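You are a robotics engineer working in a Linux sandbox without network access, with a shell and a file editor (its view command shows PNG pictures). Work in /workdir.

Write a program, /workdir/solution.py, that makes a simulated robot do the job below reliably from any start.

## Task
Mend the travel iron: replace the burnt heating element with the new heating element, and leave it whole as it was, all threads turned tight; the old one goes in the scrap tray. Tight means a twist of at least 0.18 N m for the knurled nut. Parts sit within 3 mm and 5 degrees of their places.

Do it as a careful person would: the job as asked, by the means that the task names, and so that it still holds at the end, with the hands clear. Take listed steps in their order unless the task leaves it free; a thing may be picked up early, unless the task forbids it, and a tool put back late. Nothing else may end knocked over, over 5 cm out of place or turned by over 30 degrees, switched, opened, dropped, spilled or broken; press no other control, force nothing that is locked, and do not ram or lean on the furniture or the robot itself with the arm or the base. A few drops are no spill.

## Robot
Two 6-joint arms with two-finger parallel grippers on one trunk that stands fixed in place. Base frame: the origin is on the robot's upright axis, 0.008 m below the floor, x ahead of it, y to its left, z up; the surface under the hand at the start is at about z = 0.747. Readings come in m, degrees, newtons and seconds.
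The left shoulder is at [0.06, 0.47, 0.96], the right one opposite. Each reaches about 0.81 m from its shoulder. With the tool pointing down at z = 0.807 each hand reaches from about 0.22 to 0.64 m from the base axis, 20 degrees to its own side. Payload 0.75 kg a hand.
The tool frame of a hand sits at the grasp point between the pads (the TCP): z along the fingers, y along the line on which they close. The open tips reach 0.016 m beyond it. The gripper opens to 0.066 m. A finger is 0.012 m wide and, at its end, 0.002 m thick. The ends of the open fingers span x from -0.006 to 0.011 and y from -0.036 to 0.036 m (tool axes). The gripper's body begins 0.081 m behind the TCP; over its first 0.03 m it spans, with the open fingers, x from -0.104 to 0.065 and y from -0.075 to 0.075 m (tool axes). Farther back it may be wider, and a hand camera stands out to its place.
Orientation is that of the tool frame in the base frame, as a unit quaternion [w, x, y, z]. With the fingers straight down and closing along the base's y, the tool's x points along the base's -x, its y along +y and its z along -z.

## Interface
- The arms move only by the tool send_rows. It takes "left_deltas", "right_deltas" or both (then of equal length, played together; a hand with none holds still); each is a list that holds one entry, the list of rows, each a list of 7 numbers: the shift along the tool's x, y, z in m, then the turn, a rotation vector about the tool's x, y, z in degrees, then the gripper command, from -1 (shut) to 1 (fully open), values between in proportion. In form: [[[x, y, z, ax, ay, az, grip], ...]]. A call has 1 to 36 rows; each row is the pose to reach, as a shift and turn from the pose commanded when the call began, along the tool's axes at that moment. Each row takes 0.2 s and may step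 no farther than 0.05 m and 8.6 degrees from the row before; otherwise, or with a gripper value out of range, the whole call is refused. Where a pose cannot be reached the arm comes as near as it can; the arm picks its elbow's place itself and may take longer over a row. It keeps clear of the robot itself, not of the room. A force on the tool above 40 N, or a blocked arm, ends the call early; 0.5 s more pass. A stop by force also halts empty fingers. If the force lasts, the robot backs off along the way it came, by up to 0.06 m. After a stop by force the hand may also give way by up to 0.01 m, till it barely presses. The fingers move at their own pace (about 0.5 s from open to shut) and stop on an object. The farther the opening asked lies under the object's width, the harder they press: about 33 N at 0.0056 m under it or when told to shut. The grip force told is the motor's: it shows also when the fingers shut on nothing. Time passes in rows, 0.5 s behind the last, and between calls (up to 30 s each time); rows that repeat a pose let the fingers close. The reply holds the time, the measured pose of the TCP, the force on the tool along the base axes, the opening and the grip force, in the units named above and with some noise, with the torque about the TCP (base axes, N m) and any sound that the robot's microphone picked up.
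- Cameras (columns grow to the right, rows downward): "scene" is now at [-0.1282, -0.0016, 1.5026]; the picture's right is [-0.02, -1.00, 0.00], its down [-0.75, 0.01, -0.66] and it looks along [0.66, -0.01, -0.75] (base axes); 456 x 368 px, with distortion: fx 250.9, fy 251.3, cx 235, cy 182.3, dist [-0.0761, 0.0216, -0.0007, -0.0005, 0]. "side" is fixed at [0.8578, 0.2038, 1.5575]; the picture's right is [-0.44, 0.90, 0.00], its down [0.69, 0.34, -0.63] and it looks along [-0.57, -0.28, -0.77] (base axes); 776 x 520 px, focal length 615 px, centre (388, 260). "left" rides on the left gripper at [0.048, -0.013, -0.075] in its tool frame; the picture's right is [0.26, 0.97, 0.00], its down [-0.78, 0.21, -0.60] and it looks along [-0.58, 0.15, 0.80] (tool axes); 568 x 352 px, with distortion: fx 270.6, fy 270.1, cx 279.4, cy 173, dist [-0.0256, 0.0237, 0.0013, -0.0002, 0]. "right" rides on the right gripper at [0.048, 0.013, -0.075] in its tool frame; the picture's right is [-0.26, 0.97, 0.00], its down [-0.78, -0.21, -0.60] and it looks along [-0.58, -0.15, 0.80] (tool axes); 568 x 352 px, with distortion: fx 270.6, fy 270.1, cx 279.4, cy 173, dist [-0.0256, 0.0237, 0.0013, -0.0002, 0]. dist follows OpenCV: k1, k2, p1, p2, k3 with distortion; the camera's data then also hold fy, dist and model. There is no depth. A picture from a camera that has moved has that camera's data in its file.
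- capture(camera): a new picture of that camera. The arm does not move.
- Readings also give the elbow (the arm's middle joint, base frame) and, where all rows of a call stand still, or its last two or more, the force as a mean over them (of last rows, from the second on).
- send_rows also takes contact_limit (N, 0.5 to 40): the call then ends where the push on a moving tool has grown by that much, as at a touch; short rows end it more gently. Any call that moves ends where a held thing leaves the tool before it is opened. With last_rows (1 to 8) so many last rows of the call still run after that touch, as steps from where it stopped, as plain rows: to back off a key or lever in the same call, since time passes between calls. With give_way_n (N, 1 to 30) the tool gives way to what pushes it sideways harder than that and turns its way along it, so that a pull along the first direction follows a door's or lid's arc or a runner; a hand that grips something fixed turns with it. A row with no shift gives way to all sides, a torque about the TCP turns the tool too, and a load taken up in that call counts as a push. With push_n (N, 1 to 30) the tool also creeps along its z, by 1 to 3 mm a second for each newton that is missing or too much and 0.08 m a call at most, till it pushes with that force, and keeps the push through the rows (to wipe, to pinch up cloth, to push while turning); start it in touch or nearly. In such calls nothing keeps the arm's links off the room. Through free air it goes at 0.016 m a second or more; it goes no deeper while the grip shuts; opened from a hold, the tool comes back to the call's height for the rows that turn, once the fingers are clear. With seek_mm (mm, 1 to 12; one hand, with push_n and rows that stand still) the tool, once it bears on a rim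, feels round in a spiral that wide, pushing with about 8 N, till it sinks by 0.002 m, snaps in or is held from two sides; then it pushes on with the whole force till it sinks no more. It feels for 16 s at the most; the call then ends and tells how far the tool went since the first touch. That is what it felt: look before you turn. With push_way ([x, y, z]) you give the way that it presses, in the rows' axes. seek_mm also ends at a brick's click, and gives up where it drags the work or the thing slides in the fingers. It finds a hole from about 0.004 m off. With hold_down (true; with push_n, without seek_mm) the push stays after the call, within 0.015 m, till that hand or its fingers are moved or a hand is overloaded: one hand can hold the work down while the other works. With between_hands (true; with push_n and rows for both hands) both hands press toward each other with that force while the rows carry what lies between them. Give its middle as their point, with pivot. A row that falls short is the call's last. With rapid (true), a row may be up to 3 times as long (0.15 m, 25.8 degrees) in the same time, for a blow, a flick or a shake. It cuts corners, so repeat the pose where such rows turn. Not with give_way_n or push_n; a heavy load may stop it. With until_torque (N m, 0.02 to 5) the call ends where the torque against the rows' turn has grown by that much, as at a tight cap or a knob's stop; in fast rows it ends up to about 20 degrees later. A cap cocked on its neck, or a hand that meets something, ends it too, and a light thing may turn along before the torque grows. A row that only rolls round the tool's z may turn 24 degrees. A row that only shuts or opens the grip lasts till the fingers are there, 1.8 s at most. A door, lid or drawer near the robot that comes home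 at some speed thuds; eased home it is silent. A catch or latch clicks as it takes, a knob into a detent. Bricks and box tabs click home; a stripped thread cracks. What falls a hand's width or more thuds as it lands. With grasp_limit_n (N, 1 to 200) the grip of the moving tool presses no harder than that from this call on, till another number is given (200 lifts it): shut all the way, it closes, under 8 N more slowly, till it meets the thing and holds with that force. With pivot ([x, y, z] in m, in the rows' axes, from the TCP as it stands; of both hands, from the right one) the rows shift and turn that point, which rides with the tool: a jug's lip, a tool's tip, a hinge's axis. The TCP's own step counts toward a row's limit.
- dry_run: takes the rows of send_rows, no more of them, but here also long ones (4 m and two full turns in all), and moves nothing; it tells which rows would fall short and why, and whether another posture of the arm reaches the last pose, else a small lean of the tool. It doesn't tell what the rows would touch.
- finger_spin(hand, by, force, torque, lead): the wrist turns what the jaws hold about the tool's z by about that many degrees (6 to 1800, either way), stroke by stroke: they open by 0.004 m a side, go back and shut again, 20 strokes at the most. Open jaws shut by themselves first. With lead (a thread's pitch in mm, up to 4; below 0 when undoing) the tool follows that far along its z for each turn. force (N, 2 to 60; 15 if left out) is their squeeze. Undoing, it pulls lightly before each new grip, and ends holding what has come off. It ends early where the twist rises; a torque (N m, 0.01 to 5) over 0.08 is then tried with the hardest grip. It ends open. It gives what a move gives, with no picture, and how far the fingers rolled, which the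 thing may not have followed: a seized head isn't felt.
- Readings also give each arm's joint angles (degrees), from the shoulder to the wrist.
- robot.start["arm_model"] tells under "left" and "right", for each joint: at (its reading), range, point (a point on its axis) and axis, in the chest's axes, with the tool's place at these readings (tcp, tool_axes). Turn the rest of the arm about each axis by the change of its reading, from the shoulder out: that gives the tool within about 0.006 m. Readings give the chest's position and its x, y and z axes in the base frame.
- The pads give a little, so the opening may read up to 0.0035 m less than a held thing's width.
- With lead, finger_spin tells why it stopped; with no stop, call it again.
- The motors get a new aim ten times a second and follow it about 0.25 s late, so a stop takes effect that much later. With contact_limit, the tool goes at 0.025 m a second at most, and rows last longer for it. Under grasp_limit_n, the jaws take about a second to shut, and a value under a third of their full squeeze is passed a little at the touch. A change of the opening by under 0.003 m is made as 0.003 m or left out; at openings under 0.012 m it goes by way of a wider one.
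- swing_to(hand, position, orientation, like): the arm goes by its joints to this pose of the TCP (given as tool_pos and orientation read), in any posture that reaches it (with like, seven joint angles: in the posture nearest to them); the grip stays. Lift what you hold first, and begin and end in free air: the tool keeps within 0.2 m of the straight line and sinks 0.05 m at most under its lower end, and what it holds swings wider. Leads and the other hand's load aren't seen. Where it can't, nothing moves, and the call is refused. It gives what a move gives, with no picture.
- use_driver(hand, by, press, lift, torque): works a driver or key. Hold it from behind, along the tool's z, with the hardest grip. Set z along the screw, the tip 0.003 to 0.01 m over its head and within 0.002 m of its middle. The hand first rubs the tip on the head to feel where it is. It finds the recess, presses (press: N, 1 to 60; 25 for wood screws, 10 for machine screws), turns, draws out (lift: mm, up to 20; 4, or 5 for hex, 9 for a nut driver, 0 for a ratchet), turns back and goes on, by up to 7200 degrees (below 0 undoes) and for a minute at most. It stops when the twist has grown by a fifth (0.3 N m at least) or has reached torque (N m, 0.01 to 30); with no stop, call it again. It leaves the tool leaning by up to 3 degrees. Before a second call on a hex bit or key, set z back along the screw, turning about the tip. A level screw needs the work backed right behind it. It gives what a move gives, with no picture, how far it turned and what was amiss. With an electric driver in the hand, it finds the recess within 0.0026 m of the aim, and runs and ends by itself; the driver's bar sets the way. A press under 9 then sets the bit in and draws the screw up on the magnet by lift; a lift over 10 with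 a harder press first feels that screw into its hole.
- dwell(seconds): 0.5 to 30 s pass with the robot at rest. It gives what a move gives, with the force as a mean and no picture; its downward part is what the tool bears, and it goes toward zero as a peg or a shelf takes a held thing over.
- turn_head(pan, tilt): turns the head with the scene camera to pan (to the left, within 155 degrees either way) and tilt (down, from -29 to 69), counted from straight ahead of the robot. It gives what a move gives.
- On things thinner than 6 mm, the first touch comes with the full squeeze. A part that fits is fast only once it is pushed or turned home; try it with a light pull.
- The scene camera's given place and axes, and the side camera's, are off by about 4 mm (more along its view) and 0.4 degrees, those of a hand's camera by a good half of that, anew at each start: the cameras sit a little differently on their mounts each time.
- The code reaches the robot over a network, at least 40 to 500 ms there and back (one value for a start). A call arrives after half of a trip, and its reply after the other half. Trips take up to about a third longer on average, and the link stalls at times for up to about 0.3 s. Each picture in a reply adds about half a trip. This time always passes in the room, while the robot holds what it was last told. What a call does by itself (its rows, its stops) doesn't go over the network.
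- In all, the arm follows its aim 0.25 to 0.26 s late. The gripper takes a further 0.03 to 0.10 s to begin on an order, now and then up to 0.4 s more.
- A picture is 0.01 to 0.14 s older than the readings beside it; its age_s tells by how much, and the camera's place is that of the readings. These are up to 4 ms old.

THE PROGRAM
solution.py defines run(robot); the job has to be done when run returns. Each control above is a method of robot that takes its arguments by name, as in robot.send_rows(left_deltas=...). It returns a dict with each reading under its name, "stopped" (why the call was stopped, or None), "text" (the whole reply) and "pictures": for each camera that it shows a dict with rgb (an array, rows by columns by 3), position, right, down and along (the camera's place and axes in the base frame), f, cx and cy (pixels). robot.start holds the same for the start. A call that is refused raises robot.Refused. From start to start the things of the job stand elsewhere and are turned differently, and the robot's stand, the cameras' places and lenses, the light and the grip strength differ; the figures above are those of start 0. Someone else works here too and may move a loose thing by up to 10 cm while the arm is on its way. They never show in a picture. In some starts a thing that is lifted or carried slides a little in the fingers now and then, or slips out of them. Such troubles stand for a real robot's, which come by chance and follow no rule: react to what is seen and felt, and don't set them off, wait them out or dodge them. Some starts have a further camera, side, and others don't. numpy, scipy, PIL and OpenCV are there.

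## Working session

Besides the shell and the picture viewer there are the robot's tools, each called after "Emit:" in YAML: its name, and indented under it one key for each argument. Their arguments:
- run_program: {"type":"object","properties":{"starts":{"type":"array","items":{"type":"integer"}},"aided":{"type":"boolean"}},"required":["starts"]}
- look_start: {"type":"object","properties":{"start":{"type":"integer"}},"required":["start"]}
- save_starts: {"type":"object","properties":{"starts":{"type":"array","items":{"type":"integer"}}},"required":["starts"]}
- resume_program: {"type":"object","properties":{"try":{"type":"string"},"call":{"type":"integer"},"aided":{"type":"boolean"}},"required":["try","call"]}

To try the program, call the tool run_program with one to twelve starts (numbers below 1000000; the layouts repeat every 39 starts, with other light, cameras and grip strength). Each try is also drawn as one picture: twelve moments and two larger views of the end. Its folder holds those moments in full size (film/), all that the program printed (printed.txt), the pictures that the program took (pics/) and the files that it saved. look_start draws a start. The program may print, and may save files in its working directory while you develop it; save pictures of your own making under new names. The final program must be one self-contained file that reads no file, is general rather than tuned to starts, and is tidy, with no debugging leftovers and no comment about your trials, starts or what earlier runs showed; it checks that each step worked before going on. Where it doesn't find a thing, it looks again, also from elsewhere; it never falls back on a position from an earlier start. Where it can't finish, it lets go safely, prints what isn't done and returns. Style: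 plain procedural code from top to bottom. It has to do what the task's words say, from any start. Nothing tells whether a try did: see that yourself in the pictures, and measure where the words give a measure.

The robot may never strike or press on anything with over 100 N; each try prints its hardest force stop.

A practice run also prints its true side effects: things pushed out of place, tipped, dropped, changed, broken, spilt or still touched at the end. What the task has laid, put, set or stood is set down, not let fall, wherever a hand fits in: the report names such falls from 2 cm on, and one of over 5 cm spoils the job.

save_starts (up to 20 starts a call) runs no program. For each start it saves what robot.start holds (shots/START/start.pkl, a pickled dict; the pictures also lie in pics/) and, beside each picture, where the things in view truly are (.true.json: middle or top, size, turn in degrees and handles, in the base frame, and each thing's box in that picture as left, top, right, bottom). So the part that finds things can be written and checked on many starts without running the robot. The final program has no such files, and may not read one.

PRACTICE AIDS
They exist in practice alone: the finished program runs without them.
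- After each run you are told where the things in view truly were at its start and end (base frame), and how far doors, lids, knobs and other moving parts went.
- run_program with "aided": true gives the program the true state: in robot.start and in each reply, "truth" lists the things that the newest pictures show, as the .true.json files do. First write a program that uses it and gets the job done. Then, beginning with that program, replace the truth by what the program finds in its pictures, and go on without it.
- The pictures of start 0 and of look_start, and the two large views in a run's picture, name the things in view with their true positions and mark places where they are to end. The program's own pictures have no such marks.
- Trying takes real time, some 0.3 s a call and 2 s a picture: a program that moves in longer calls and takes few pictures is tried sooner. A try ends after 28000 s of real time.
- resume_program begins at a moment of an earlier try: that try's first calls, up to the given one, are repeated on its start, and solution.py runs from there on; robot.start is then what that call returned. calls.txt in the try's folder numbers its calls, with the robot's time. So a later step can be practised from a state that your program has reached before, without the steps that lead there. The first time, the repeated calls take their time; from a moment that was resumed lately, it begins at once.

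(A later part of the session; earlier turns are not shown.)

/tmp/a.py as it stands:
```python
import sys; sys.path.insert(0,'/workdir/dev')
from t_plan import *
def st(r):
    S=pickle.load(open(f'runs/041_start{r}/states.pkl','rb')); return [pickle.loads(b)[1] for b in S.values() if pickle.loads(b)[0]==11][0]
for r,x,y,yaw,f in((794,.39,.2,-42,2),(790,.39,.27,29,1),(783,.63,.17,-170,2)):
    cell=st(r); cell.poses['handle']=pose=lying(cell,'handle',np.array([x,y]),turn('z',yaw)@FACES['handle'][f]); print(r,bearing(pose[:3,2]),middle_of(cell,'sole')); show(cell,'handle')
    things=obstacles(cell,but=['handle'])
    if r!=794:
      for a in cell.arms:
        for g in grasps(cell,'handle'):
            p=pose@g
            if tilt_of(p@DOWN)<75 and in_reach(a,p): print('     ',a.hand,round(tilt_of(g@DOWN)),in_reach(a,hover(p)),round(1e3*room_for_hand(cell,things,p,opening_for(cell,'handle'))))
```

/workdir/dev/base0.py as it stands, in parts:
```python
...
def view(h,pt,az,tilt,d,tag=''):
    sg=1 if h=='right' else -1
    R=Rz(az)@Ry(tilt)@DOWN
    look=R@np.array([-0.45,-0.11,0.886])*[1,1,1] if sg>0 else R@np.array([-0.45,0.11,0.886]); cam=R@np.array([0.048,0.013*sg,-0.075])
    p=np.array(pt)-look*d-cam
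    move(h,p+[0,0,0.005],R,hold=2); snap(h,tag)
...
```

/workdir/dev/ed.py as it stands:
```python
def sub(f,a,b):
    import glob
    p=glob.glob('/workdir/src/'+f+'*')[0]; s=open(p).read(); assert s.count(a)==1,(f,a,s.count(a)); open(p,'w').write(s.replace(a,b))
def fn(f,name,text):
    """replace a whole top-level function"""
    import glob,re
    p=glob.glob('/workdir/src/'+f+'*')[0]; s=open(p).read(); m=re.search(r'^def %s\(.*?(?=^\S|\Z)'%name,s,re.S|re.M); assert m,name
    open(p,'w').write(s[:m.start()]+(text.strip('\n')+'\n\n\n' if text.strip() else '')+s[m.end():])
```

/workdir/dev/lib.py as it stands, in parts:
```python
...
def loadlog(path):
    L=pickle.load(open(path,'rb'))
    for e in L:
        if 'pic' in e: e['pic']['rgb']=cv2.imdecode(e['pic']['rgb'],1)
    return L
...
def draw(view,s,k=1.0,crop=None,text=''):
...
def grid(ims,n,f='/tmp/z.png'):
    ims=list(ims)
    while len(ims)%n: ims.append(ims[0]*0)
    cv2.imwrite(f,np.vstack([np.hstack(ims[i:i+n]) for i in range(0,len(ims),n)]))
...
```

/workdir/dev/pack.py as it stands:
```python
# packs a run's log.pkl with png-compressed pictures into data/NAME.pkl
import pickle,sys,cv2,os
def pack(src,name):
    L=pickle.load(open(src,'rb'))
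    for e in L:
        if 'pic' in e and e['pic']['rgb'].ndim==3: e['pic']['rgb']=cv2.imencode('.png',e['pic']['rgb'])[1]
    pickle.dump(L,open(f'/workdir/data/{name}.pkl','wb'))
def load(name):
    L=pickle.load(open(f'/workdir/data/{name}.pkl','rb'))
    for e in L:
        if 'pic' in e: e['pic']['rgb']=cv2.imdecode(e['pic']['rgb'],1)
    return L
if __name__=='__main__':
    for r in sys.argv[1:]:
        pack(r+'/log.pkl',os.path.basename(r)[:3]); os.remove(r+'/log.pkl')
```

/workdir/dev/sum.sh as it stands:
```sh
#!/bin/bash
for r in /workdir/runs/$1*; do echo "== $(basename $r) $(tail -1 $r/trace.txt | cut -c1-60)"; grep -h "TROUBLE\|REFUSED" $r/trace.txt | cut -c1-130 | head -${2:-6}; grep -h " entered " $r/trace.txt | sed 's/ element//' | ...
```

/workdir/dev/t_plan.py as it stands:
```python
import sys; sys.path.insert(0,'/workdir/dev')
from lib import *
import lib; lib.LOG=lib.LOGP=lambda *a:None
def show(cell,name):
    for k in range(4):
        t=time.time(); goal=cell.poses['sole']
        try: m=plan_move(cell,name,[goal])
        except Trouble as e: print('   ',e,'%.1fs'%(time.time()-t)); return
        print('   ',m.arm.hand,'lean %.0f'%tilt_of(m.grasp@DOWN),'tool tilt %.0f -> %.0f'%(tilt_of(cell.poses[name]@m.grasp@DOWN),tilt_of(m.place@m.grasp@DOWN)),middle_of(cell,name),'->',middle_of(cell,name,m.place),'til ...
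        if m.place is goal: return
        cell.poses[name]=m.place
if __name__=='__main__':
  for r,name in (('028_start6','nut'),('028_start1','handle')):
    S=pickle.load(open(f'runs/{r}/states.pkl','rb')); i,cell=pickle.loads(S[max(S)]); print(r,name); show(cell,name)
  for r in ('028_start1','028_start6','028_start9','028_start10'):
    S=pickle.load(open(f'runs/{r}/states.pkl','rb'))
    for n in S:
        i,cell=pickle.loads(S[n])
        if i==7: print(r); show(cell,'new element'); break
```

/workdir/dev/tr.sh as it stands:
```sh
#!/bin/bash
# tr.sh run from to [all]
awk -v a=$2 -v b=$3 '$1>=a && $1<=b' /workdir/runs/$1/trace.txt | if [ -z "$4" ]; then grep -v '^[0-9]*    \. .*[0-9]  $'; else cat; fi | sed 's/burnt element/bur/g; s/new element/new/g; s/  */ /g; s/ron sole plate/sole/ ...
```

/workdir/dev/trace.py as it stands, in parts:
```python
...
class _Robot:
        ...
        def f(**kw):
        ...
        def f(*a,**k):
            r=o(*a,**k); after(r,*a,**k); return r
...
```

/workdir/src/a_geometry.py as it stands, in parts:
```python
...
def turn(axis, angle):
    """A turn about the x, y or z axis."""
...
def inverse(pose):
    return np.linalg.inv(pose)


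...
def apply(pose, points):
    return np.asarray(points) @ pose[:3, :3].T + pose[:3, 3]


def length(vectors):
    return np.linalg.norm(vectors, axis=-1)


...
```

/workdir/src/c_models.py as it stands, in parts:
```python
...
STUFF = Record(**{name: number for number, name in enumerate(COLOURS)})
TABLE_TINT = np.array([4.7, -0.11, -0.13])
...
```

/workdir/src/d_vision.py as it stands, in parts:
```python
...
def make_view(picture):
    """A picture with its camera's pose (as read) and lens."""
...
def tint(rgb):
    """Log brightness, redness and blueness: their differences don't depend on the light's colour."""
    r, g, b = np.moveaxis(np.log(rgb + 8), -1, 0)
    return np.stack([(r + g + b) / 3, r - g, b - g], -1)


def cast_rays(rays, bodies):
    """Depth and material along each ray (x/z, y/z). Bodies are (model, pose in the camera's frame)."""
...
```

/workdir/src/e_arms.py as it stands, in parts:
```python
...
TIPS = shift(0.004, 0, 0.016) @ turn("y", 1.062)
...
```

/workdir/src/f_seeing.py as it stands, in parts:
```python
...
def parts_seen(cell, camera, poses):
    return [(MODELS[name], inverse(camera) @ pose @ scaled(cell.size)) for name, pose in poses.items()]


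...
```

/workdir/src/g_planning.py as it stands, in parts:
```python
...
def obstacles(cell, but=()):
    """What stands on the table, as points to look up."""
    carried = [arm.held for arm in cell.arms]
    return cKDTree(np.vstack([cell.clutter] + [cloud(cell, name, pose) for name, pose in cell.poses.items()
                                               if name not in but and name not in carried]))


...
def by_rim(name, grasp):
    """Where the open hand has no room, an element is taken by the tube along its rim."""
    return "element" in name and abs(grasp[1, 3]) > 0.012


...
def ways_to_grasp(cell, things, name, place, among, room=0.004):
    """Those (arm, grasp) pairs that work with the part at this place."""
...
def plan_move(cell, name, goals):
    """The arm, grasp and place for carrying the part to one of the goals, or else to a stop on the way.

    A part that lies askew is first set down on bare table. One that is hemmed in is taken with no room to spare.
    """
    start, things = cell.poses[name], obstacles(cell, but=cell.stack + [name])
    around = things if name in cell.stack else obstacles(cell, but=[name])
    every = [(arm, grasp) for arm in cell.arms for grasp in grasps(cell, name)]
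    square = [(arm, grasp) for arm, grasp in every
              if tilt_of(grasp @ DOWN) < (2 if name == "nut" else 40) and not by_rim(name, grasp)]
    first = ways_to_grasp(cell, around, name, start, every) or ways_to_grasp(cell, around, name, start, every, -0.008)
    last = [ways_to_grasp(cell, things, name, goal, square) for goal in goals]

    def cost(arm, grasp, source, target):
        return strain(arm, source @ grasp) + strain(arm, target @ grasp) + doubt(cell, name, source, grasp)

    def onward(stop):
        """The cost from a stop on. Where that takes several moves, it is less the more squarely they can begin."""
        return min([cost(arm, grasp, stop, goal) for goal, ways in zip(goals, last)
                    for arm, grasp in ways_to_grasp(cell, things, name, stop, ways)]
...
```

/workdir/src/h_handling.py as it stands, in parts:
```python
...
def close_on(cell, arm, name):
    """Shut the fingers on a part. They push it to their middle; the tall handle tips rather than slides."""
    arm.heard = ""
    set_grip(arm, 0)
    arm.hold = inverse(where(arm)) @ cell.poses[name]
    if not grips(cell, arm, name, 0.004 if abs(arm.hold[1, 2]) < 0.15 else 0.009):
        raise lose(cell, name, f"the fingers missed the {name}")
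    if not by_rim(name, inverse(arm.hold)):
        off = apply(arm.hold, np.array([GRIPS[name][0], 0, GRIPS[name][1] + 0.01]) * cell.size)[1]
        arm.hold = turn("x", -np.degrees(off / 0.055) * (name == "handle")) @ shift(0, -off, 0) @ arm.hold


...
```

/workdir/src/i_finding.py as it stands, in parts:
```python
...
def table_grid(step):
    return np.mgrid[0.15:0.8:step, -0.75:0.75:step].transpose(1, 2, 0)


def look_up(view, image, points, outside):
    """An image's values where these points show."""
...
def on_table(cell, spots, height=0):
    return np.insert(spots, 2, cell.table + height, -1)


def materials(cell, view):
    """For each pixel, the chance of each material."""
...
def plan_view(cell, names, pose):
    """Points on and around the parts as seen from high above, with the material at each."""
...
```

```bash
cd /workdir && cat > /tmp/e.py <<'E'
import sys; sys.path.insert(0,'/workdir/dev')
from ed import *
sub('g','''    start, things = cell.poses[name], obstacles(cell, but=cell.stack + [name])
    around = things if name in cell.stack else obstacles(cell, but=[name])
''','''    start, things, others = cell.poses[name], obstacles(cell, but=[name]), obstacles(cell, but=cell.stack + [name])
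    around = others if name in cell.stack else things
''')
sub('g','last = [ways_to_grasp(cell, things, name, goal, square)','last = [ways_to_grasp(cell, others, name, goal, square)')
E
python3 /tmp/e.py; python3 /tmp/a.py | grep -v "^      [lr]"; cat dev/build.py; python3 dev/build.py dev/trace.py resume=041_start38:310:8
```

```text
794 48.00000000000001 [0.382 0.033 0.777]
    left lean 110 tool tilt 19 -> 19 [0.39 0.2  0.76] -> [ 0.3  -0.09  0.76] tilt 91 cost 721  12.7s
    right lean 70 tool tilt 21 -> 70 [ 0.3  -0.09  0.76] -> [ 0.255 -0.06   0.779] tilt 0 cost 155  3.7s
    left lean 1 tool tilt 1 -> 1 [ 0.255 -0.06   0.779] -> [0.391 0.041 0.821] tilt 0 cost 10 GOAL 0.3s
790 -61.0 [0.376 0.171 0.766]
    left lean 110 tool tilt 19 -> 19 [0.39 0.27 0.75] -> [0.36 0.03 0.75] tilt 91 cost 710  17.9s
    right lean 70 tool tilt 21 -> 70 [0.36 0.03 0.75] -> [0.345 0.    0.768] tilt 0 cost 131  5.7s
    left lean 1 tool tilt 1 -> 1 [0.345 0.    0.768] -> [0.387 0.177 0.81 ] tilt 0 cost 7 GOAL 0.0s
783 -80.00000000000001 [0.547 0.095 0.777]
    there is no way to carry the handle 13.6s
# build.py [extra files] [resume=RUN:CALL[:endstep]]
import glob,sys,pickle,zlib,base64
s=''.join(open(f).read() for f in sorted(glob.glob('/workdir/src/*.py')))
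for a in sys.argv[1:]:
    if a.startswith('resume='):
        r,n,*e=a[7:].split(':'); st=pickle.load(open(f'/workdir/runs/{r}/states.pkl','rb'))[int(n)]
        s+='\n_RESUME=(%s,%r,%s)\n'%(n,base64.b64encode(zlib.compress(st)),e[0] if e else None)
for f in sys.argv[1:]:
    if not f.startswith('resume='): s+='\n'+open(f).read()
open('/workdir/solution.py','w').write(s.rstrip()+'\n')
compile(s,'solution.py','exec'); print(len(s.splitlines()),'lines')
import dis,builtins
code=compile(s,'solution.py','exec'); stored={i.argval for i in dis.get_instructions(code) if i.opname=='STORE_NAME'}; used=set()
def walk(c):
    used.update(i.argval for i in dis.get_instructions(c) if i.opname in('LOAD_GLOBAL','LOAD_NAME'))
    for k in c.co_consts:
        if hasattr(k,'co_code'): walk(k)
walk(code); print('undefined',used-stored-set(dir(builtins))-{'_RESUME'},'unused',stored-used-{'run','__doc__'})
1740 lines
undefined set() unused set()
```

Emit:
resume_program:
  try: "041_start38"
  call: 310
  aided: true

```text
start 38: the program ran to its end; ended at 846 s after 114 calls; force stops 0; side effects: none; picture: runs/042_start38/film.png
truly, at the start (base frame, m): travel iron sole plate middle [0.324, 0.049, 0.767], turned -129.0 degrees; new heating element middle [0.26, -0.185, 0.756], turned -101.0 degrees; travel iron hood middle [0.324, 0.049, 0.768], turned -129.0 degrees; knurled nut middle [0.335, 0.063, 0.789], turned 85.0 degrees; travel iron handle middle [0.332, 0.059, 0.816], turned -129.0 degrees; scrap top [0.472, 0.273, 0.743], turned -91.0 degrees; spares tray middle [0.317, -0.243, 0.745], turned -101.0 degrees; scrap tray middle [0.472, 0.273, 0.744], turned -91.0 degrees; small orange t-shirt middle [0.678, 0.575, 0.772], its own corners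 (two of the hem, then the upper outer ends) [[0.594, 0.579, 0.744], [0.664, 0.582, 0.743], [0.7, 0.464, 0.742], [0.638, 0.66, 0.742]], the middle of its top edge [0.747, 0.533, 0.746], 20% lying open
truly, at the end (base frame, m): travel iron sole plate middle [0.323, 0.055, 0.767], turned -129.0 degrees; new heating element middle [0.327, 0.059, 0.757], turned -129.0 degrees; travel iron hood middle [0.335, 0.435, 0.755], turned -161.0 degrees; knurled nut middle [0.275, 0.301, 0.744], turned 157.0 degrees; travel iron handle middle [0.351, 0.271, 0.771], turned 79.0 degrees; burnt heating element middle [0.466, 0.275, 0.75], turned -91.0 degrees; scrap top [0.472, 0.273, 0.743], turned -91.0 degrees; spares tray middle [0.317, -0.243, 0.745], turned -101.0 degrees; small orange t-shirt middle [0.678, 0.575, 0.772], its own corners (two of the hem, then the upper outer ends) [[0.594, 0.579, 0.744], [0.664, 0.582, 0.743], [0.7, 0.464, 0.742], [0.638, 0.66, 0.742]], the middle of its top edge [0.747, 0.533, 0.746], 20% lying open
The iron is mended.
```

```bash
cd /workdir && bash dev/tr.sh 042_start38 318 360 all | awk '!s[$1 $2]++' | cut -c1-140 | head -50; bash dev/sum.sh 042;  bash dev/sum.sh 041_start7 | cut -c1-120
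```

```text
318 . r t686 [ 285.5 -174.7 794.2] q5 -23.9 F [-1.1, -1.4, 2.5] Mz 0.01 op30.0 0.1 
319 . r t688 [ 284.9 -172.1 794.4] q5 -24.0 F [0.0, -0.3, 2.6] Mz 0.02 op30.0 0.1 
320 . r t690 [ 283.9 -173.3 795.4] q5 -24.7 F [1.1, 1.8, 3.8] Mz -0.01 op30.0 0.0 
320 home_in miss [ 0.6 -0.2 -1.2 -0.1 0.1 -0.3] trim [-0.4 -1.4 0.1 -0.1 0.2 -0.1] q [ 53.6 20.2 118.8 -2. 36.6 -24.4]
321 . r t691 [ 284. -174.5 791. ] q5 -24.6 F [0.3, 1.3, 3.2] Mz -0.04 op30.0 0.1 
322 . r t692 [ 284.2 -174.5 788.2] q5 -24.6 F [0.9, 1.3, 2.9] Mz -0.06 op30.0 0.0 
323 . r t693 [ 284.1 -174.8 784.2] q5 -24.6 F [-0.4, 0.2, 3.0] Mz -0.03 op30.0 0.0 
324 . r t694 [ 283.9 -174.7 779.1] q5 -24.5 F [-0.8, -1.9, 3.0] Mz -0.09 op30.0 0.0 
325 . r t696 [ 284. -174.7 775.3] q5 -24.5 F [-1.0, -1.2, 3.5] Mz -0.07 op30.0 0.1 
326 . r t697 [ 284. -174.6 775.1] q5 -24.0 F [-1.7, -0.8, 4.6] Mz -0.07 op7.6 33.4 
326 lift right new
327 . r t699 [ 283.9 -176.5 804.4] q5 -24.6 F [0.3, 0.5, -8.3] Mz 0.05 op7.6 33.2 
328 fit 1 new 0.23 [-2.4 -0. -0.1 -0.1 -0. 1. ] tilt22.7 ERR [-3.6 1.8 -1.6] -0 t1
328 set_down right 
329 . r t703 [450.3 -75. 775.1] q5 -10.7 F [-10.9, -7.9, 0.5] Mz -0.03 op7.6 32.9 
330 . swing r t704 [450.6 -75.3 775.5] q5 -10.6 F [-7.4, -5.7, -0.9] Mz -0.05 op7.6 32.7 
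331 fit 2 new 0.24 [ 0.2 1.6 0.4 0.1 -0.1 0.1] tilt0.3 ERR [-4.7 4.9 -1.2] -1 t22
332 . r t706 [452. -72.6 760.9] q5 -11.3 F [-8.0, -6.9, 6.0] Mz 0.13 op7.6 33.2 
333 . r t707 [452. -71.9 760.1] q5 -11.4 F [-6.4, -4.6, 8.1] Mz 0.11 op7.6 32.7 
334 . r t708 [452.9 -71.4 760. ] q5 -11.4 F [-8.8, -6.5, 10.7] Mz 0.09 op7.6 32.5 
335 . r t709 [450.9 -67.9 759.3] q5 -11.6 F [-8.9, -6.0, 10.7] Mz 0.0 op26.9 0.0 
336 . r t712 [458.7 -83.9 816.8] q5 -9.6 F [-0.4, 1.4, -5.3] Mz -0.09 op27.4 0.0 
337 . r t713 [459.4 -83.4 819.1] q5 -9.7 F [9.7, 8.1, -4.4] Mz 0.08 op66.1 0.0 
338 fit 3 new 0.59 [ 0.7 2.9 -15.5 1.5 -4.9 1.1] tilt5.6 ERR [-2.8 5.4 -8.6] 0 t0
338 take_hold right new 
339 . r t720 [404.5 -73.5 792.9] q5 7.4 F [9.6, 10.6, -4.5] Mz -0.04 op66.1 0.1 
340 . swing r t721 [404.4 -73.6 792.5] q5 7.4 F [9.6, 10.9, -3.4] Mz -0.02 op66.1 0.1 
341 fit 4 new 0.67 [ 0.8 -2.4 10.2 -1.9 6.1 0.8] tilt0.7 ERR [-2.1 3. 1.4] 1 t0
342 . r t723 [427.2 -54.9 779.7] q5 2.6 F [-9.9, -11.3, 2.7] Mz 0.02 op66.1 0.1 
343 . r t725 [428.3 -54.5 768.8] q5 2.5 F [0.9, 0.3, 2.8] Mz -0.01 op66.1 0.0 
343 home_in miss [-0.2 -0.8 -0.2 -0.2 -0.1 0. ] trim [0. 0. 0. 0. 0. 0.] q [48.3 53.5 60.5 0.4 64.7 2.5]
344 . r t726 [428.2 -54.7 765.4] q5 2.5 F [1.8, 1.7, 3.2] Mz 0.02 op66.1 0.2 
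345 . r t727 [427.7 -55.5 760.5] q5 2.5 F [0.9, 0.7, 2.7] Mz 0.03 op66.1 0.0 
346 . r t728 [427.7 -55.4 758. ] q5 2.5 F [-0.8, 0.3, 3.5] Mz 0.07 op66.1 0.0 
347 . r t729 [427.3 -55.9 755.2] q5 2.5 F [-5.2, -7.3, 6.0] Mz 0.02 op66.1 0.1 
348 . r t730 [427.3 -55.8 755.1] q5 2.6 F [-8.0, -8.9, 9.2] Mz -0.01 op66.1 0.1 
349 . r t732 [429.5 -55.6 755. ] q5 2.7 F [-10.4, -11.3, 9.5] Mz -0.04 op58.2 33.4 
349 lift right new
350 . r t734 [426.8 -58.1 775.5] q5 2.4 F [1.7, 0.2, -7.8] Mz -0.03 op58.2 33.3 
351 fit 5 new 0.61 [ 1. 0.7 0.4 0.4 -0.4 -0.1] tilt0.5 ERR [-2.9 3. 1.3] 1 t1
351 set_down right 
352 . r t736 [424.9 -59.9 776.1] q5 4.3 F [4.4, 5.0, -6.2] Mz 0.03 op58.2 33.2 
353 . swing r t736 [424.9 -59.9 776.1] q5 4.3 F [5.3, 4.9, -6.4] Mz 0.05 op58.2 33.0 
354 fit 6 new 0.64 [-0.1 -0. 0.3 -0. 0. -0. ] tilt0.3 ERR [-3.2 2.2 1.8] 1 t0
355 . r t739 [422.7 -62.1 754.9] q5 4.6 F [-7.6, -8.2, 5.0] Mz -0.01 op58.2 32.9 
356 . r t740 [423.7 -61.1 754.8] q5 4.7 F [-6.8, -7.4, 8.4] Mz -0.01 op58.2 33.1 
357 . r t741 [424.3 -60.3 754.8] q5 4.4 F [-6.1, -7.8, 11.1] Mz 0.02 op58.2 32.5 
358 . r t742 [423.7 -58. 754.9] q5 5.6 F [-10.4, -9.3, 9.8] Mz -0.2 op66.1 0.1 
359 . r t744 [424.8 -59.4 813.3] q5 4.4 F [-0.1, 1.1, -5.9] Mz -0.02 op66.1 0.0 
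360 . r t745 [424.8 -59.4 813.3] q5 4.4 F [0.6, 0.9, -6.4] Mz -0.01 op66.1 0.1 
== 042_start38 424 END wall 140 cpu 10 pics 14
new0 new1 
== 041_start783 824 END wall 1986 cpu 90 pics 95
305 TROUBLE there is no way to carry the new element
new0 hood0 hood1 hood2 hood3 hood4 nut0 handle0 
== 041_start787 679 END wall 1227 cpu 189 pics 107
127 TROUBLE stopped in row 11 (left hand): the held thing left the tool; the commanded pose is now the measured one
164 TROUBLE the handle is not where it was
269 TROUBLE the handle doesn't get within reach
370 TROUBLE the handle doesn't get within reach
474 TROUBLE the handle doesn't get within reach
575 TROUBLE the handle doesn't get within reach

== 041_start788 744 END wall 1943 cpu 179 pics 108
169 TROUBLE the new element is nowhere to be seen
413 TROUBLE the new element is not where it was
692 TROUBLE the handle doesn't go on
new0 hood0 nut0 handle0 handle1 handle2 handle3 handle0 
== 041_start789 614 END wall 1494 cpu 86 pics 79
new0 hood0 nut0 handle0 
== 041_start790 672 END wall 1586 cpu 94 pics 88
344 TROUBLE stopped in row 6 (right hand): the held thing left the tool; the commanded pose is now the measured one
366 TROUBLE stopped in row 8 (right hand): the held thing left the tool; the commanded pose is now the measured one
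459 TROUBLE stopped in row 4 (left hand): the held thing left the tool; the commanded pose is now the measured one
new0 hood0 nut0 handle0 
== 041_start791 714 END wall 1890 cpu 90 pics 83
358 TROUBLE stopped in row 8 (right hand): the held thing left the tool; the commanded pose is now the measured one
new0 hood0 nut0 handle0 
== 041_start793 603 END wall 1588 cpu 84 pics 78
new0 hood0 nut0 handle0 
== 041_start794 634 END wall 1615 cpu 87 pics 77
306 TROUBLE stopped in row 10 (left hand): the held thing left the tool; the commanded pose is now the measured one
new0 hood0 nut0 handle0 
== 041_start796 635 END wall 1741 cpu 88 pics 82
new0 hood0 nut0 handle0 
```

```bash
cd /workdir && cat > /tmp/e.py <<'E'
import sys; sys.path.insert(0,'/workdir/dev')
from ed import *
sub('h','''    if not by_rim(name, inverse(arm.hold)):
''','''    if by_rim(name, inverse(arm.hold)):
        arm.hold = TIPS @ turn("x", -np.degrees(arm.hold[1, 2])) @ inverse(TIPS) @ arm.hold
    else:
''')
sub('h','They push it to their middle; the tall','They square it and push it to their middle; the tall')
E
python3 /tmp/e.py; f(){ bash dev/tr.sh 041_start$1 $2 $3 all | awk '!s[$1 $2]++' | grep -v "recover\|TROUBLE" | cut -c1-120; echo; }; f 790 341 344;  f 790 363 366; f 790 456 459; f 791 354 358; f 794 302 306; grep -h "STOP" runs/041_start791/trace.txt | grep -v torque | cut -c1-200
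```

```text
341 . r t789 [ 334.2 -119. 764.4] q5 -73.4 F [-0.6, 0.2, 3.6] Mz -0.06 op65.8 0.1 
342 . r t790 [ 334.2 -118.8 763.7] q5 -73.9 F [-2.9, -2.5, 12.2] Mz -0.01 op66.1 0.5 
343 . r t792 [ 334.2 -118.4 763. ] q5 -74.3 F [-3.4, -4.4, 9.5] Mz 0.02 op52.8 32.6 
343 lift right new
344 . r t795 [ 336. -118.4 788.5] q5 -73.4 F [2.6, 2.8, -0.2] Mz -0.06 op0.0 19.0 STOP stopped in row 6 (right hand): th

363 . r t831 [ 333.4 -120.5 765.5] q5 -72.9 F [0.8, 2.0, 3.4] Mz 0.03 op65.5 0.0 
364 . r t832 [ 333.3 -120.7 763.9] q5 -72.8 F [1.2, 0.4, 6.4] Mz 0.0 op65.8 0.8 
365 . r t834 [ 332.8 -120.5 763.7] q5 -73.0 F [1.6, 1.5, 12.3] Mz -0.02 op52.5 33.0 
365 lift right new
366 . r t836 [ 332. -121.9 789.3] q5 -72.7 F [-1.9, -1.2, -0.3] Mz 0.0 op0.0 25.7 STOP stopped in row 8 (right hand): th

456 . l t1001 [500.9 418.3 770.7] q5 90.5 F [0.7, -0.3, 8.4] Mz 0.03 op30.1 32.9 
456 lift left hood
457 . l t1003 [498.3 419.2 794.2] q5 89.7 F [0.9, -0.1, -8.9] Mz -0.09 op30.1 32.8 
458 fit 62 hood 0.74 [ 0.1 -0.2 -0. 0.3 -0.1 0. ] tilt1.0 ERR [-3.5 8.2 2.7] 1 t1
459 . l t1006 [498.9 419.1 853.8] q5 89.7 F [-3.3, 0.2, -0.6] Mz 0.02 op0.0 25.7 STOP stopped in row 4 (left hand): the 

354 . r t846 [ 441.9 -236.9 760.8] q5 -22.2 F [-3.5, -0.9, 3.0] Mz 0.06 op66.0 0.1 
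355 . r t848 [ 441.9 -236.8 756.4] q5 -22.2 F [-2.5, -1.9, 3.7] Mz 0.06 op66.0 0.1 
356 . r t849 [ 441.6 -237. 753.1] q5 -22.2 F [-4.3, -2.2, 3.1] Mz 0.08 op66.0 0.1 
357 . r t851 [ 442.4 -236.5 753. ] q5 -22.1 F [-6.8, -4.7, 3.8] Mz 0.05 op53.5 33.3 
357 lift right new
358 . r t853 [ 442.8 -237. 782.9] q5 -21.6 F [-6.9, -2.5, 0.7] Mz -0.02 op0.0 26.0 STOP stopped in row 8 (right hand): t

302 . l t713 [377.9 28.4 778.1] q5 -85.3 F [-1.9, 1.9, 3.0] Mz 0.04 op66.0 0.1 
303 . l t714 [377.8 28.4 775.7] q5 -85.4 F [-9.1, 12.4, 7.1] Mz 0.05 op65.7 0.0 
304 . l t715 [378.6 27.4 775.4] q5 -85.4 F [-3.9, 6.0, 8.1] Mz 0.07 op65.6 0.1 
305 . l t717 [378.9 26.9 775.4] q5 -85.6 F [-8.7, 12.3, 7.3] Mz 0.0 op53.4 32.9 
305 lift left bur
306 . l t720 [378.5 28.9 823.8] q5 -85.2 F [-2.3, 3.5, -0.2] Mz 0.03 op0.0 25.6 STOP stopped in row 10 (left hand): the 

273    . send_ l t682 [302.  188.8 746.7] q5 -86.3 F [0.4, -0.7, -2.2] Mz 0.05 op34.0 0.0 STOP stopped in row 1 (left hand): the force on the tool passed its limit at 49 N (the readings are from after
358    . send_ r t853 [ 442.8 -237.   782.9] q5 -21.6 F [-6.9, -2.5, 0.7] Mz -0.02 op0.0 26.0 STOP stopped in row 8 (right hand): the held thing left the tool; the commanded pose is now the measured o
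```

```bash
cd /workdir && f(){ bash dev/tr.sh 041_start$1 $2 $3 all | awk '!s[$1 $2]++' | grep -v "recover" | cut -c1-130; echo; }; f 791 267 277; bash dev/tr.sh 041_start788 95 175 | grep -v "candidate 0\.[0-2]" | awk '!s[$1 $2 $3]++' | cut -c1-130 | head -30;  bash dev/tr.sh 041_start788 660 735 | grep "touched\|entered\|fit .* handle\|TROUBLE" | cut -c1-130
```

```text
267 . l t674 [306.5 184.5 771.5] q5 -87.3 F [0.5, -1.6, 3.3] Mz -0.06 op22.4 33.2 
268 . swing l t674 [306.4 184.6 771.2] q5 -87.3 F [-0.2, 1.6, 2.6] Mz -0.06 op22.4 32.9 
269 fit 32 nut 0.64 [-0.1 -0. -0. 0. -0. 0. ] tilt0.2 ERR [ 8.8 -1.5 1.2] -18 t0
270 . l t678 [305.2 186. 749.6] q5 -87.6 F [-1.9, 2.2, 3.6] Mz -0.04 op22.4 33.4 
271 . l t679 [304.8 186.4 746.3] q5 -87.6 F [-4.0, 4.9, 4.6] Mz -0.05 op22.4 33.1 
272 . l t681 [305.4 185.7 746.2] q5 -87.1 F [-7.1, 7.6, 16.3] Mz 0.08 op22.4 33.5 
273 . l t682 [302. 188.8 746.7] q5 -86.3 F [0.4, -0.7, -2.2] Mz 0.05 op34.0 0.0 STOP stopped in row 1 (left hand): the force on th
274 . l t684 [306.6 185. 803.5] q5 -86.9 F [0.0, 0.2, -7.0] Mz 0.06 op42.2 0.0 
275 . l t686 [306.8 185.3 804.2] q5 -86.9 F [2.5, -1.3, -5.8] Mz 0.02 op66.0 0.1 
276 fit 33 nut 0.68 [ 0.6 1.6 3.4 1.4 -1.2 -0.1] tilt1.9 ERR [9.9 1.1 5.4] -19 t0
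276 STEP 5 take_off hood
276 take_hold left hood 
277 . swing l t688 [306.8 185.2 804.8] q5 -86.9 F [0.0, -0.7, -6.0] Mz 0.05 op66.0 0.0 

100 candidate 0.35 0.14 [431.2 8.7 737.5]
100 candidate 0.61 0.15 [412.2 10.1 752.1]
100 candidate 0.60 0.15 [411.8 9.9 753.3]
100 candidate 0.30 0.06 [457.7 -24.9 726.2]
100 candidate 0.32 0.14 [425.1 16.2 746.8]
103 candidate 0.31 0.08 [440.4 2.5 751.4]
103 candidate 0.71 0.17 [409.6 10.4 754.5]
103 candidate 0.68 0.16 [409.3 11. 757.5]
103 candidate 0.39 0.09 [430.4 5.6 730.3]
103 candidate 0.32 0.07 [424.8 15.4 772.5]
109 candidate 0.71 0.20 [407.1 8.1 754.5]
109 candidate 0.36 0.16 [427.6 2.8 743.9]
109 candidate 0.32 0.15 [423.4 3.7 759.9]
116 candidate 0.43 0.11 [447.4 9.4 736.3]
116 candidate 0.41 0.13 [408.4 7.9 768. ]
116 candidate 0.62 0.14 [419.4 8.6 744.9]
116 candidate 0.55 0.14 [392.5 5.9 776.8]
116 candidate 0.64 0.14 [411.8 8.3 754.4]
116 candidate 0.63 0.14 [402.2 7.7 766.2]
120 candidate 0.43 0.14 [442.7 1.6 750.3]
120 candidate 0.40 0.16 [431.9 16.7 776.7]
120 candidate 0.66 0.15 [410.1 8.4 754.8]
120 candidate 0.47 0.06 [441.1 5.7 742.5]
120 candidate 0.45 0.07 [425.1 18.7 769.7]
120 candidate 0.37 0.09 [426.4 13.8 761.4]
124 candidate 0.47 0.17 [413.5 1.8 744.4]
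124 candidate 0.48 0.21 [390.2 59.1 782.8]
124 candidate 0.43 0.10 [404.9 30.7 773.4]
124 candidate 0.46 0.12 [405. -6.1 750.1]
124 candidate 0.57 0.18 [393. 47.8 780.2]
660 fit 96 handle 0.77 [ 0.4 1.1 0.1 0. -0. -0.1] tilt1.2 ERR [3.1 3.3 2. ] 1 t1
660 fit 96 handle 0.78 [ 0.6 1.3 0.2 -0.3 0.1 0. ] tilt1.3 ERR [3.3 3.6 2.2] 1 t1
663 fit 97 handle 0.70 [ 0.8 -0.5 0.2 0.1 0.1 0.2] tilt0.0 ERR [ 5.9 2. -0.2] 1 t4
663 fit 97 handle 0.79 [ 1.5 -1.3 1.1 1. 1.6 0.7] tilt1.7 ERR [6.7 1.2 0.7] 1 t4
667 touched 12.9 [ 2.3 0.5 13.5 -0. -0.5 -0.4]
668 entered handle 0 12.9 [ 3.1 1. 13.5 0.1 -0.9 -0.3]
672 fit 98 handle 0.77 [-2.2 1.5 -0.1 0.2 0.2 -0.2] tilt0.2 ERR [5.9 1.6 0.8] 1 t5
672 fit 98 handle 0.78 [-0.6 0.4 -0.1 1.1 1.7 0.2] tilt1.9 ERR [7.6 0.5 0.8] 1 t5
674 touched 12.9 [ 2.9 0.8 13.3 0.2 -0.2 0. ]
675 entered handle 1 12.9 [ 3.6 0.8 13.2 0. -0.5 0. ]
679 fit 99 handle 0.77 [-0.8 0.5 -0. 0.1 0.2 -0. ] tilt0.2 ERR [4.7 2.2 0.4] 1 t6
679 fit 99 handle 0.79 [ 1.6 -1.1 0. 1.3 2. 0.4] tilt1.9 ERR [7.1 0.6 0.5] 1 t6
682 touched 12.9 [-0.2 0.7 13. -0.2 -0.2 0.3]
683 entered handle 2 12.9 [ 0.6 0.9 12.9 -0.1 -0.7 0.4]
687 fit 100 handle 0.77 [-0.3 0.2 0.1 0.1 0.2 -0.1] tilt0.3 ERR [4.9 2.7 1. ] 1 t6
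687 fit 100 handle 0.80 [ 2.2 -1.5 0.1 1.3 2.1 0.4] tilt2.5 ERR [7.5 1. 1.1] 1 t6
690 touched 12.9 [ 1.3 -3. 13.5 0.1 -0.4 0.4]
691 entered handle 3 12.9 [ 2.4 -7. 11.9 -0.3 -0.9 0.2]
692 TROUBLE the handle doesn't go on
696 fit 101 handle 0.60 [ 0.4 2.2 0.2 0.1 -0. -0.4] tilt0.5 ERR [1. 6.1 0.1] 1 t6
696 fit 101 handle 0.79 [ 0.5 1.1 1.8 -1.1 0.6 0.2] tilt1.0 ERR [1.1 5. 1.7] 1 t6
703 fit 102 handle 0.82 [ 3.2 -3.6 -0.1 -0.7 1.1 0. ] tilt1.1 ERR [3.1 3.9 2.1] 1 t0
703 fit 102 handle 0.82 [ 4.1 0.8 -11.9 -0.1 1.6 -0. ] tilt1.5 ERR [2.7 3.7 2.3] 1 t0
703 fit 102 handle 0.82 [ 4.6 5.1 -23.4 0.8 3. -0. ] tilt3.1 ERR [2. 3.5 2.8] 1 t0
703 fit 102 handle 0.83 [ 4.1 -4. -0.2 -2.3 -1.5 0. ] tilt2.6 ERR [4. 3.5 2. ] 1 t0
703 fit 102 handle 0.82 [ 0.1 0. 0. -0.2 -0.1 0. ] tilt1.2 ERR [3.2 3.9 2.1] 1 t0
703 fit 102 handle 0.82 [ 0.2 0.3 -0.2 -0.4 -0. 0. ] tilt1.5 ERR [2.9 3.9 2.1] 1 t0
703 fit 102 handle 0.82 [ 0.4 0.5 -0.4 -0.5 -0.1 0. ] tilt2.8 ERR [2.3 4. 2.4] 1 t0
703 fit 102 handle 0.82 [ 3.4 -3.7 0.1 -0. 0. -0.1] tilt0.0 ERR [3.2 3.8 1.6] 1 t0
709 fit 104 handle 0.81 [-0.1 -0.8 0.8 -0.2 -0.1 0.1] tilt0.3 ERR [3. 3. 2.4] 1 t0
709 fit 104 handle 0.81 [ 1.9 4.9 -11. -0.4 0.1 0.1] tilt0.4 ERR [3. 2.9 2.6] 1 t0
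709 fit 104 handle 0.81 [ 3.9 10.5 -22.9 -0.5 0.1 0.1] tilt0.5 ERR [3. 2.9 2.7] 1 t0
709 fit 104 handle 0.81 [-0.1 -0.8 0.8 -0.2 -0.1 0.1] tilt0.3 ERR [3. 3. 2.4] 1 t0
709 fit 104 handle 0.81 [-0. -0. 0. -0. 0. 0.] tilt0.3 ERR [3. 3. 2.4] 1 t0
709 fit 104 handle 0.81 [ 0. 0.1 -0.2 0.2 -0.2 -0. ] tilt0.3 ERR [3. 3. 2.4] 1 t0
709 fit 104 handle 0.81 [ 0.1 0.1 -0.3 0.2 -0.2 -0. ] tilt0.3 ERR [3. 3. 2.4] 1 t0
709 fit 104 handle 0.81 [-0.2 -0.6 0.2 0. -0.1 0.1] tilt0.1 ERR [3. 3.2 1.7] 1 t0
721 fit 105 handle 0.77 [ 0.4 0.9 0. 0. -0. -0. ] tilt0.3 ERR [2.1 3.2 1.7] 1 t1
721 fit 105 handle 0.77 [ 0.7 1.5 -0.1 -0.1 0.1 0. ] tilt0.5 ERR [2.4 3.8 1.6] 1 t1
724 fit 106 handle 0.77 [-0.1 -0. -0. 0. 0.1 0. ] tilt0.2 ERR [4.5 1. 1.4] 1 t0
724 fit 106 handle 0.78 [ 2. -1.4 -0.2 1. 1.5 0.3] tilt1.7 ERR [ 6.7 -0.4 1.2] 1 t0
732 touched 12.9 [ 0.7 1. 9. 0.1 -0.2 0.3]
733 entered handle 0 12.9 [-1.2 1.7 3.9 0.3 0.2 0.1]
```

```bash
cd /workdir && sed -n 1,22p src/c_models.py; grep -n "def tint" -A6 src/*.py | cut -d- -f3-; python3 - <<'E'
import sys; sys.path.insert(0,'/workdir/dev')
from lib import *
L=loadlog('runs/041_start788/log.pkl')
S=pickle.load(open('runs/041_start788/states.pkl','rb')); cell=[pickle.loads(b)[1] for b in S.values() if pickle.loads(b)[0]==2][0]
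ims=[]
for e in L:
    if e['n'] in (103,109,172,175) and e['fits']:
        v=make_view(e['pic']); f=max(e['fits'],key=lambda f:f['score']); v.pose=f['camera']; P=f['poses']; 
        pts,u=plan_view(cell,['new element'],P['new element']); t=tint(v.rgb)
        samples, table = look_up(v, t, on_table(cell, table_grid(0.01)), 9).reshape(-1, 3), TABLE_TINT
        for width in (0.12, 0.08, 0.05, 0.04, 0.03, 0.03):
            w = np.exp(-0.5 * length((samples - table) / [0.6, width, width]) ** 2); table = (w @ samples + table) / (w.sum() + 1)
        c=look_up(v,t,pts[u==STUFF.copper],0); ch=look_up(v,materials(cell,v),pts[u==STUFF.copper],0).mean(0)
        print(e['n'],f['score'].round(2),'table',table,'copper',np.percentile(c-table,[15,50,85],axis=0).T.round(2).tolist(),{k:round(ch[i],2) for k,i in vars(STUFF).items() if i<len(ch) and ch[i]>.05})
        ims.append(draw(v,None,1))
grid(ims[:2],2)
E
```

```text
# Tint of each material against the table (see tint): mean and spread. Things lie on the first three.
COLOURS = {
    "table": ((0, 0, 0), (0.35, 0.04, 0.06)),
    "red": ((-0.35, 1.1, -0.06), (0.3, 0.14, 0.18)),
    "blue": ((-0.2, -0.32, 0.52), (0.35, 0.09, 0.1)),
    "teal": ((0.15, -0.28, 0.04), (0.4, 0.09, 0.07)),
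    "steel": ((0.3, 0.15, 0.07), (0.4, 0.05, 0.08)),
    "brass": ((-0.3, 0.4, -0.95), (0.4, 0.13, 0.3)),
    "cream": ((0.45, 0.16, -0.02), (0.33, 0.04, 0.08)),
    "copper": ((0, 0.57, -0.31), (0.5, 0.18, 0.17)),
    "cloth": ((-0.45, 0.85, -0.7), (0.5, 0.16, 0.3)),
    "soot": ((-0.8, 0.28, 0.1), (0.3, 0.12, 0.12)),
    "black": ((-1.5, 0.14, 0.05), (0.4, 0.15, 0.15)),
    "hole": ((-0.6, 0.1, 0.1), (0.4, 0.4, 0.4)),
    "bore": ((-1.6, 0.35, -0.7), (0.4, 0.4, 0.6)),
}
TINTS, TINT_SPREADS = (np.array(column) for column in zip(*COLOURS.values()))
STUFF = Record(**{name: number for number, name in enumerate(COLOURS)})
TABLE_TINT = np.array([4.7, -0.11, -0.13])
REAR_PIN, FRONT_PIN = -43.4, 52.5


src/d_vision.py:40:def tint(rgb):
    """Log brightness, redness and blueness: their differences don't depend on the light's colour."""
    r, g, b = np.moveaxis(np.log(rgb + 8), -1, 0)
    return np.stack([(r + g + b) / 3, r - g, b - g], -1)


def cast_rays(rays, bodies):
103 0.71 table [ 5.083 -0.061 -0.072] copper [[-0.89, -0.65, -0.51], [0.57, 0.62, 0.7], [-0.83, -0.71, -0.47]] {'brass': np.float64(0.22), 'copper': np.float64(0.17), 'cloth': np.float64(0.51)}
109 0.71 table [ 4.977 -0.088 -0.124] copper [[-0.9, -0.61, -0.38], [0.53, 0.58, 0.68], [-0.77, -0.66, -0.56]] {'brass': np.float64(0.31), 'copper': np.float64(0.19), 'cloth': np.float64(0.4)}
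```

View /tmp/z.png

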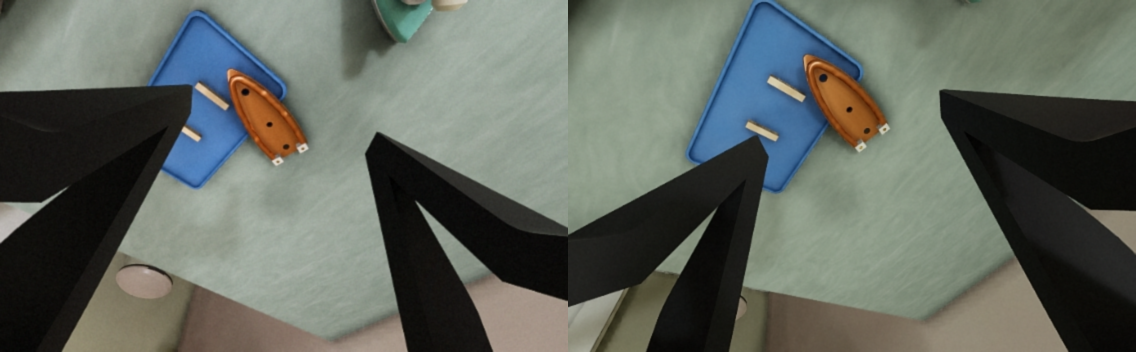

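```bash
cd /workdir && cat > dev/t_col2.py <<'E'
import sys; sys.path.insert(0,'/workdir/dev')
from lib import *
out=[];seen=set()
for r in sorted(glob.glob('runs/0[234]*'),reverse=True):
    s=r.split('start')[1]
    if not os.path.exists(r+'/states.pkl') or not os.path.exists(r+'/log.pkl'): continue
    S=pickle.load(open(r+'/states.pkl','rb')); cell=pickle.loads(S[max(S)])[1]
    L=pickle.load(open(r+'/log.pkl','rb'))
    for e in L:
        F=[f for f in e['fits'] if f['score']>0.5 and len(f['blinds'])==2]
        if not F: continue
        f=max(F,key=lambda f:f['score']); names=list(f['poses'])
        if len(names) not in(1,5) or f['spread'][0]<0.007 or (s,names[0]) in seen: continue
        seen.add((s,names[0])); p=dict(e['pic']); out.append(dict(s=s,pic=p,f=f,table=cell.table))
pickle.dump(out,open('data/col2.pkl','wb')); print(len(out))
E
python3 dev/t_col2.py; cat > dev/t_col3.py <<'E'
import sys; sys.path.insert(0,'/workdir/dev')
from lib import *
R={};T={}
for o in pickle.load(open('data/col2.pkl','rb')):
    o['pic']['rgb']=cv2.imdecode(o['pic']['rgb'],1); f=o['f']; view=make_view(o['pic']); view.pose=f['camera']; poses=f['poses']; names=list(poses)
    cell=Record(table=o['table'],size=f['size']); chances=materials(cell,view)
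    points, stuff = plan_view(cell, names, poses[names[0]])
    seen = apply(inverse(view.pose), points[stuff > 0])
    _, shown = cast_rays(seen[:, :2] / seen[:, 2:], parts_seen(cell, view.pose, poses))
    ch=look_up(view, chances, points[stuff > 0], 0); colour = ch[np.arange(len(shown)), shown].mean()
    R.setdefault(names[0],[]).append((round(float(colour),2),o['s']))
    if names[0]=='burnt element': R.setdefault('burnt as new',[]).append((-round(float(ch[:,[STUFF.copper,STUFF.cloth,STUFF.brass]].sum(1).mean()),2),o['s']))
    if names[0]=='new element': R.setdefault('new as burnt',[]).append((-round(float(ch[:,STUFF.soot].mean()),2),o['s']))
    t=tint(view.rgb); samples, table = look_up(view, t, on_table(cell, table_grid(0.01)), 9).reshape(-1, 3), TABLE_TINT
    for width in (0.12, 0.08, 0.05, 0.04, 0.03, 0.03):
        w = np.exp(-0.5 * length((samples - table) / [0.6, width, width]) ** 2); table = (w @ samples + table) / (w.sum() + 1)
    m={'new element':'copper','burnt element':'soot','hood':'teal','nut':'brass','handle':'cream','sole':'teal'}[names[0]]
    k=(shown==getattr(STUFF,m))&(ch.sum(1)>0)
    if k.sum()>5: T.setdefault(m,[]).append(np.median(look_up(view,t,points[stuff>0][k],0)-table,0))
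for n in R: print(n,len(R[n]),*['%s:%s'%(s,c) for c,s in sorted(R[n])[:7]],'med',np.median([c for c,_ in R[n]]))
for m in T: print(m,np.mean(T[m],0),np.std(T[m],0),np.min(T[m],0),np.max(T[m],0))
E
python3 dev/t_col3.py
```

```text
323
new element 54 788:0.14 783:0.29 785:0.31 38:0.35 791:0.36 8:0.37 23:0.39 med 0.67
new as burnt 54 786:-0.08 21:-0.07 783:-0.06 785:-0.06 9:-0.06 14:-0.05 19:-0.05 med -0.03
sole 54 30:0.44 791:0.47 29:0.51 32:0.51 790:0.51 22:0.53 34:0.53 med 0.635
handle 54 33:0.02 13:0.27 28:0.31 791:0.31 0:0.34 29:0.35 20:0.37 med 0.505
nut 54 17:0.09 22:0.2 29:0.25 784:0.46 1:0.51 20:0.51 782:0.53 med 0.795
hood 54 35:0.41 2:0.44 13:0.47 29:0.47 793:0.47 8:0.47 37:0.48 med 0.535
burnt element 53 784:0.18 4:0.2 32:0.22 27:0.23 783:0.23 38:0.24 6:0.26 med 0.37
burnt as new 53 22:-0.09 35:-0.06 34:-0.05 19:-0.04 1:-0.03 10:-0.03 11:-0.03 med -0.02
copper [-0.07   0.502 -0.304] [0.239 0.093 0.131] [-0.666  0.287 -0.735] [ 0.428  0.74  -0.104]
teal [ 0.025 -0.264  0.036] [0.144 0.048 0.034] [-0.303 -0.404 -0.052] [ 0.343 -0.085  0.123]
cream [ 0.323  0.131 -0.015] [0.146 0.03  0.028] [-0.007  0.021 -0.08 ] [0.581 0.224 0.049]
brass [-0.471  0.377 -0.944] [0.377 0.083 0.274] [-1.107  0.144 -1.697] [ 0.552  0.53  -0.198]
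soot [-1.059  0.261  0.004] [0.15  0.039 0.037] [-1.349  0.194 -0.06 ] [-0.711  0.355  0.083]
```

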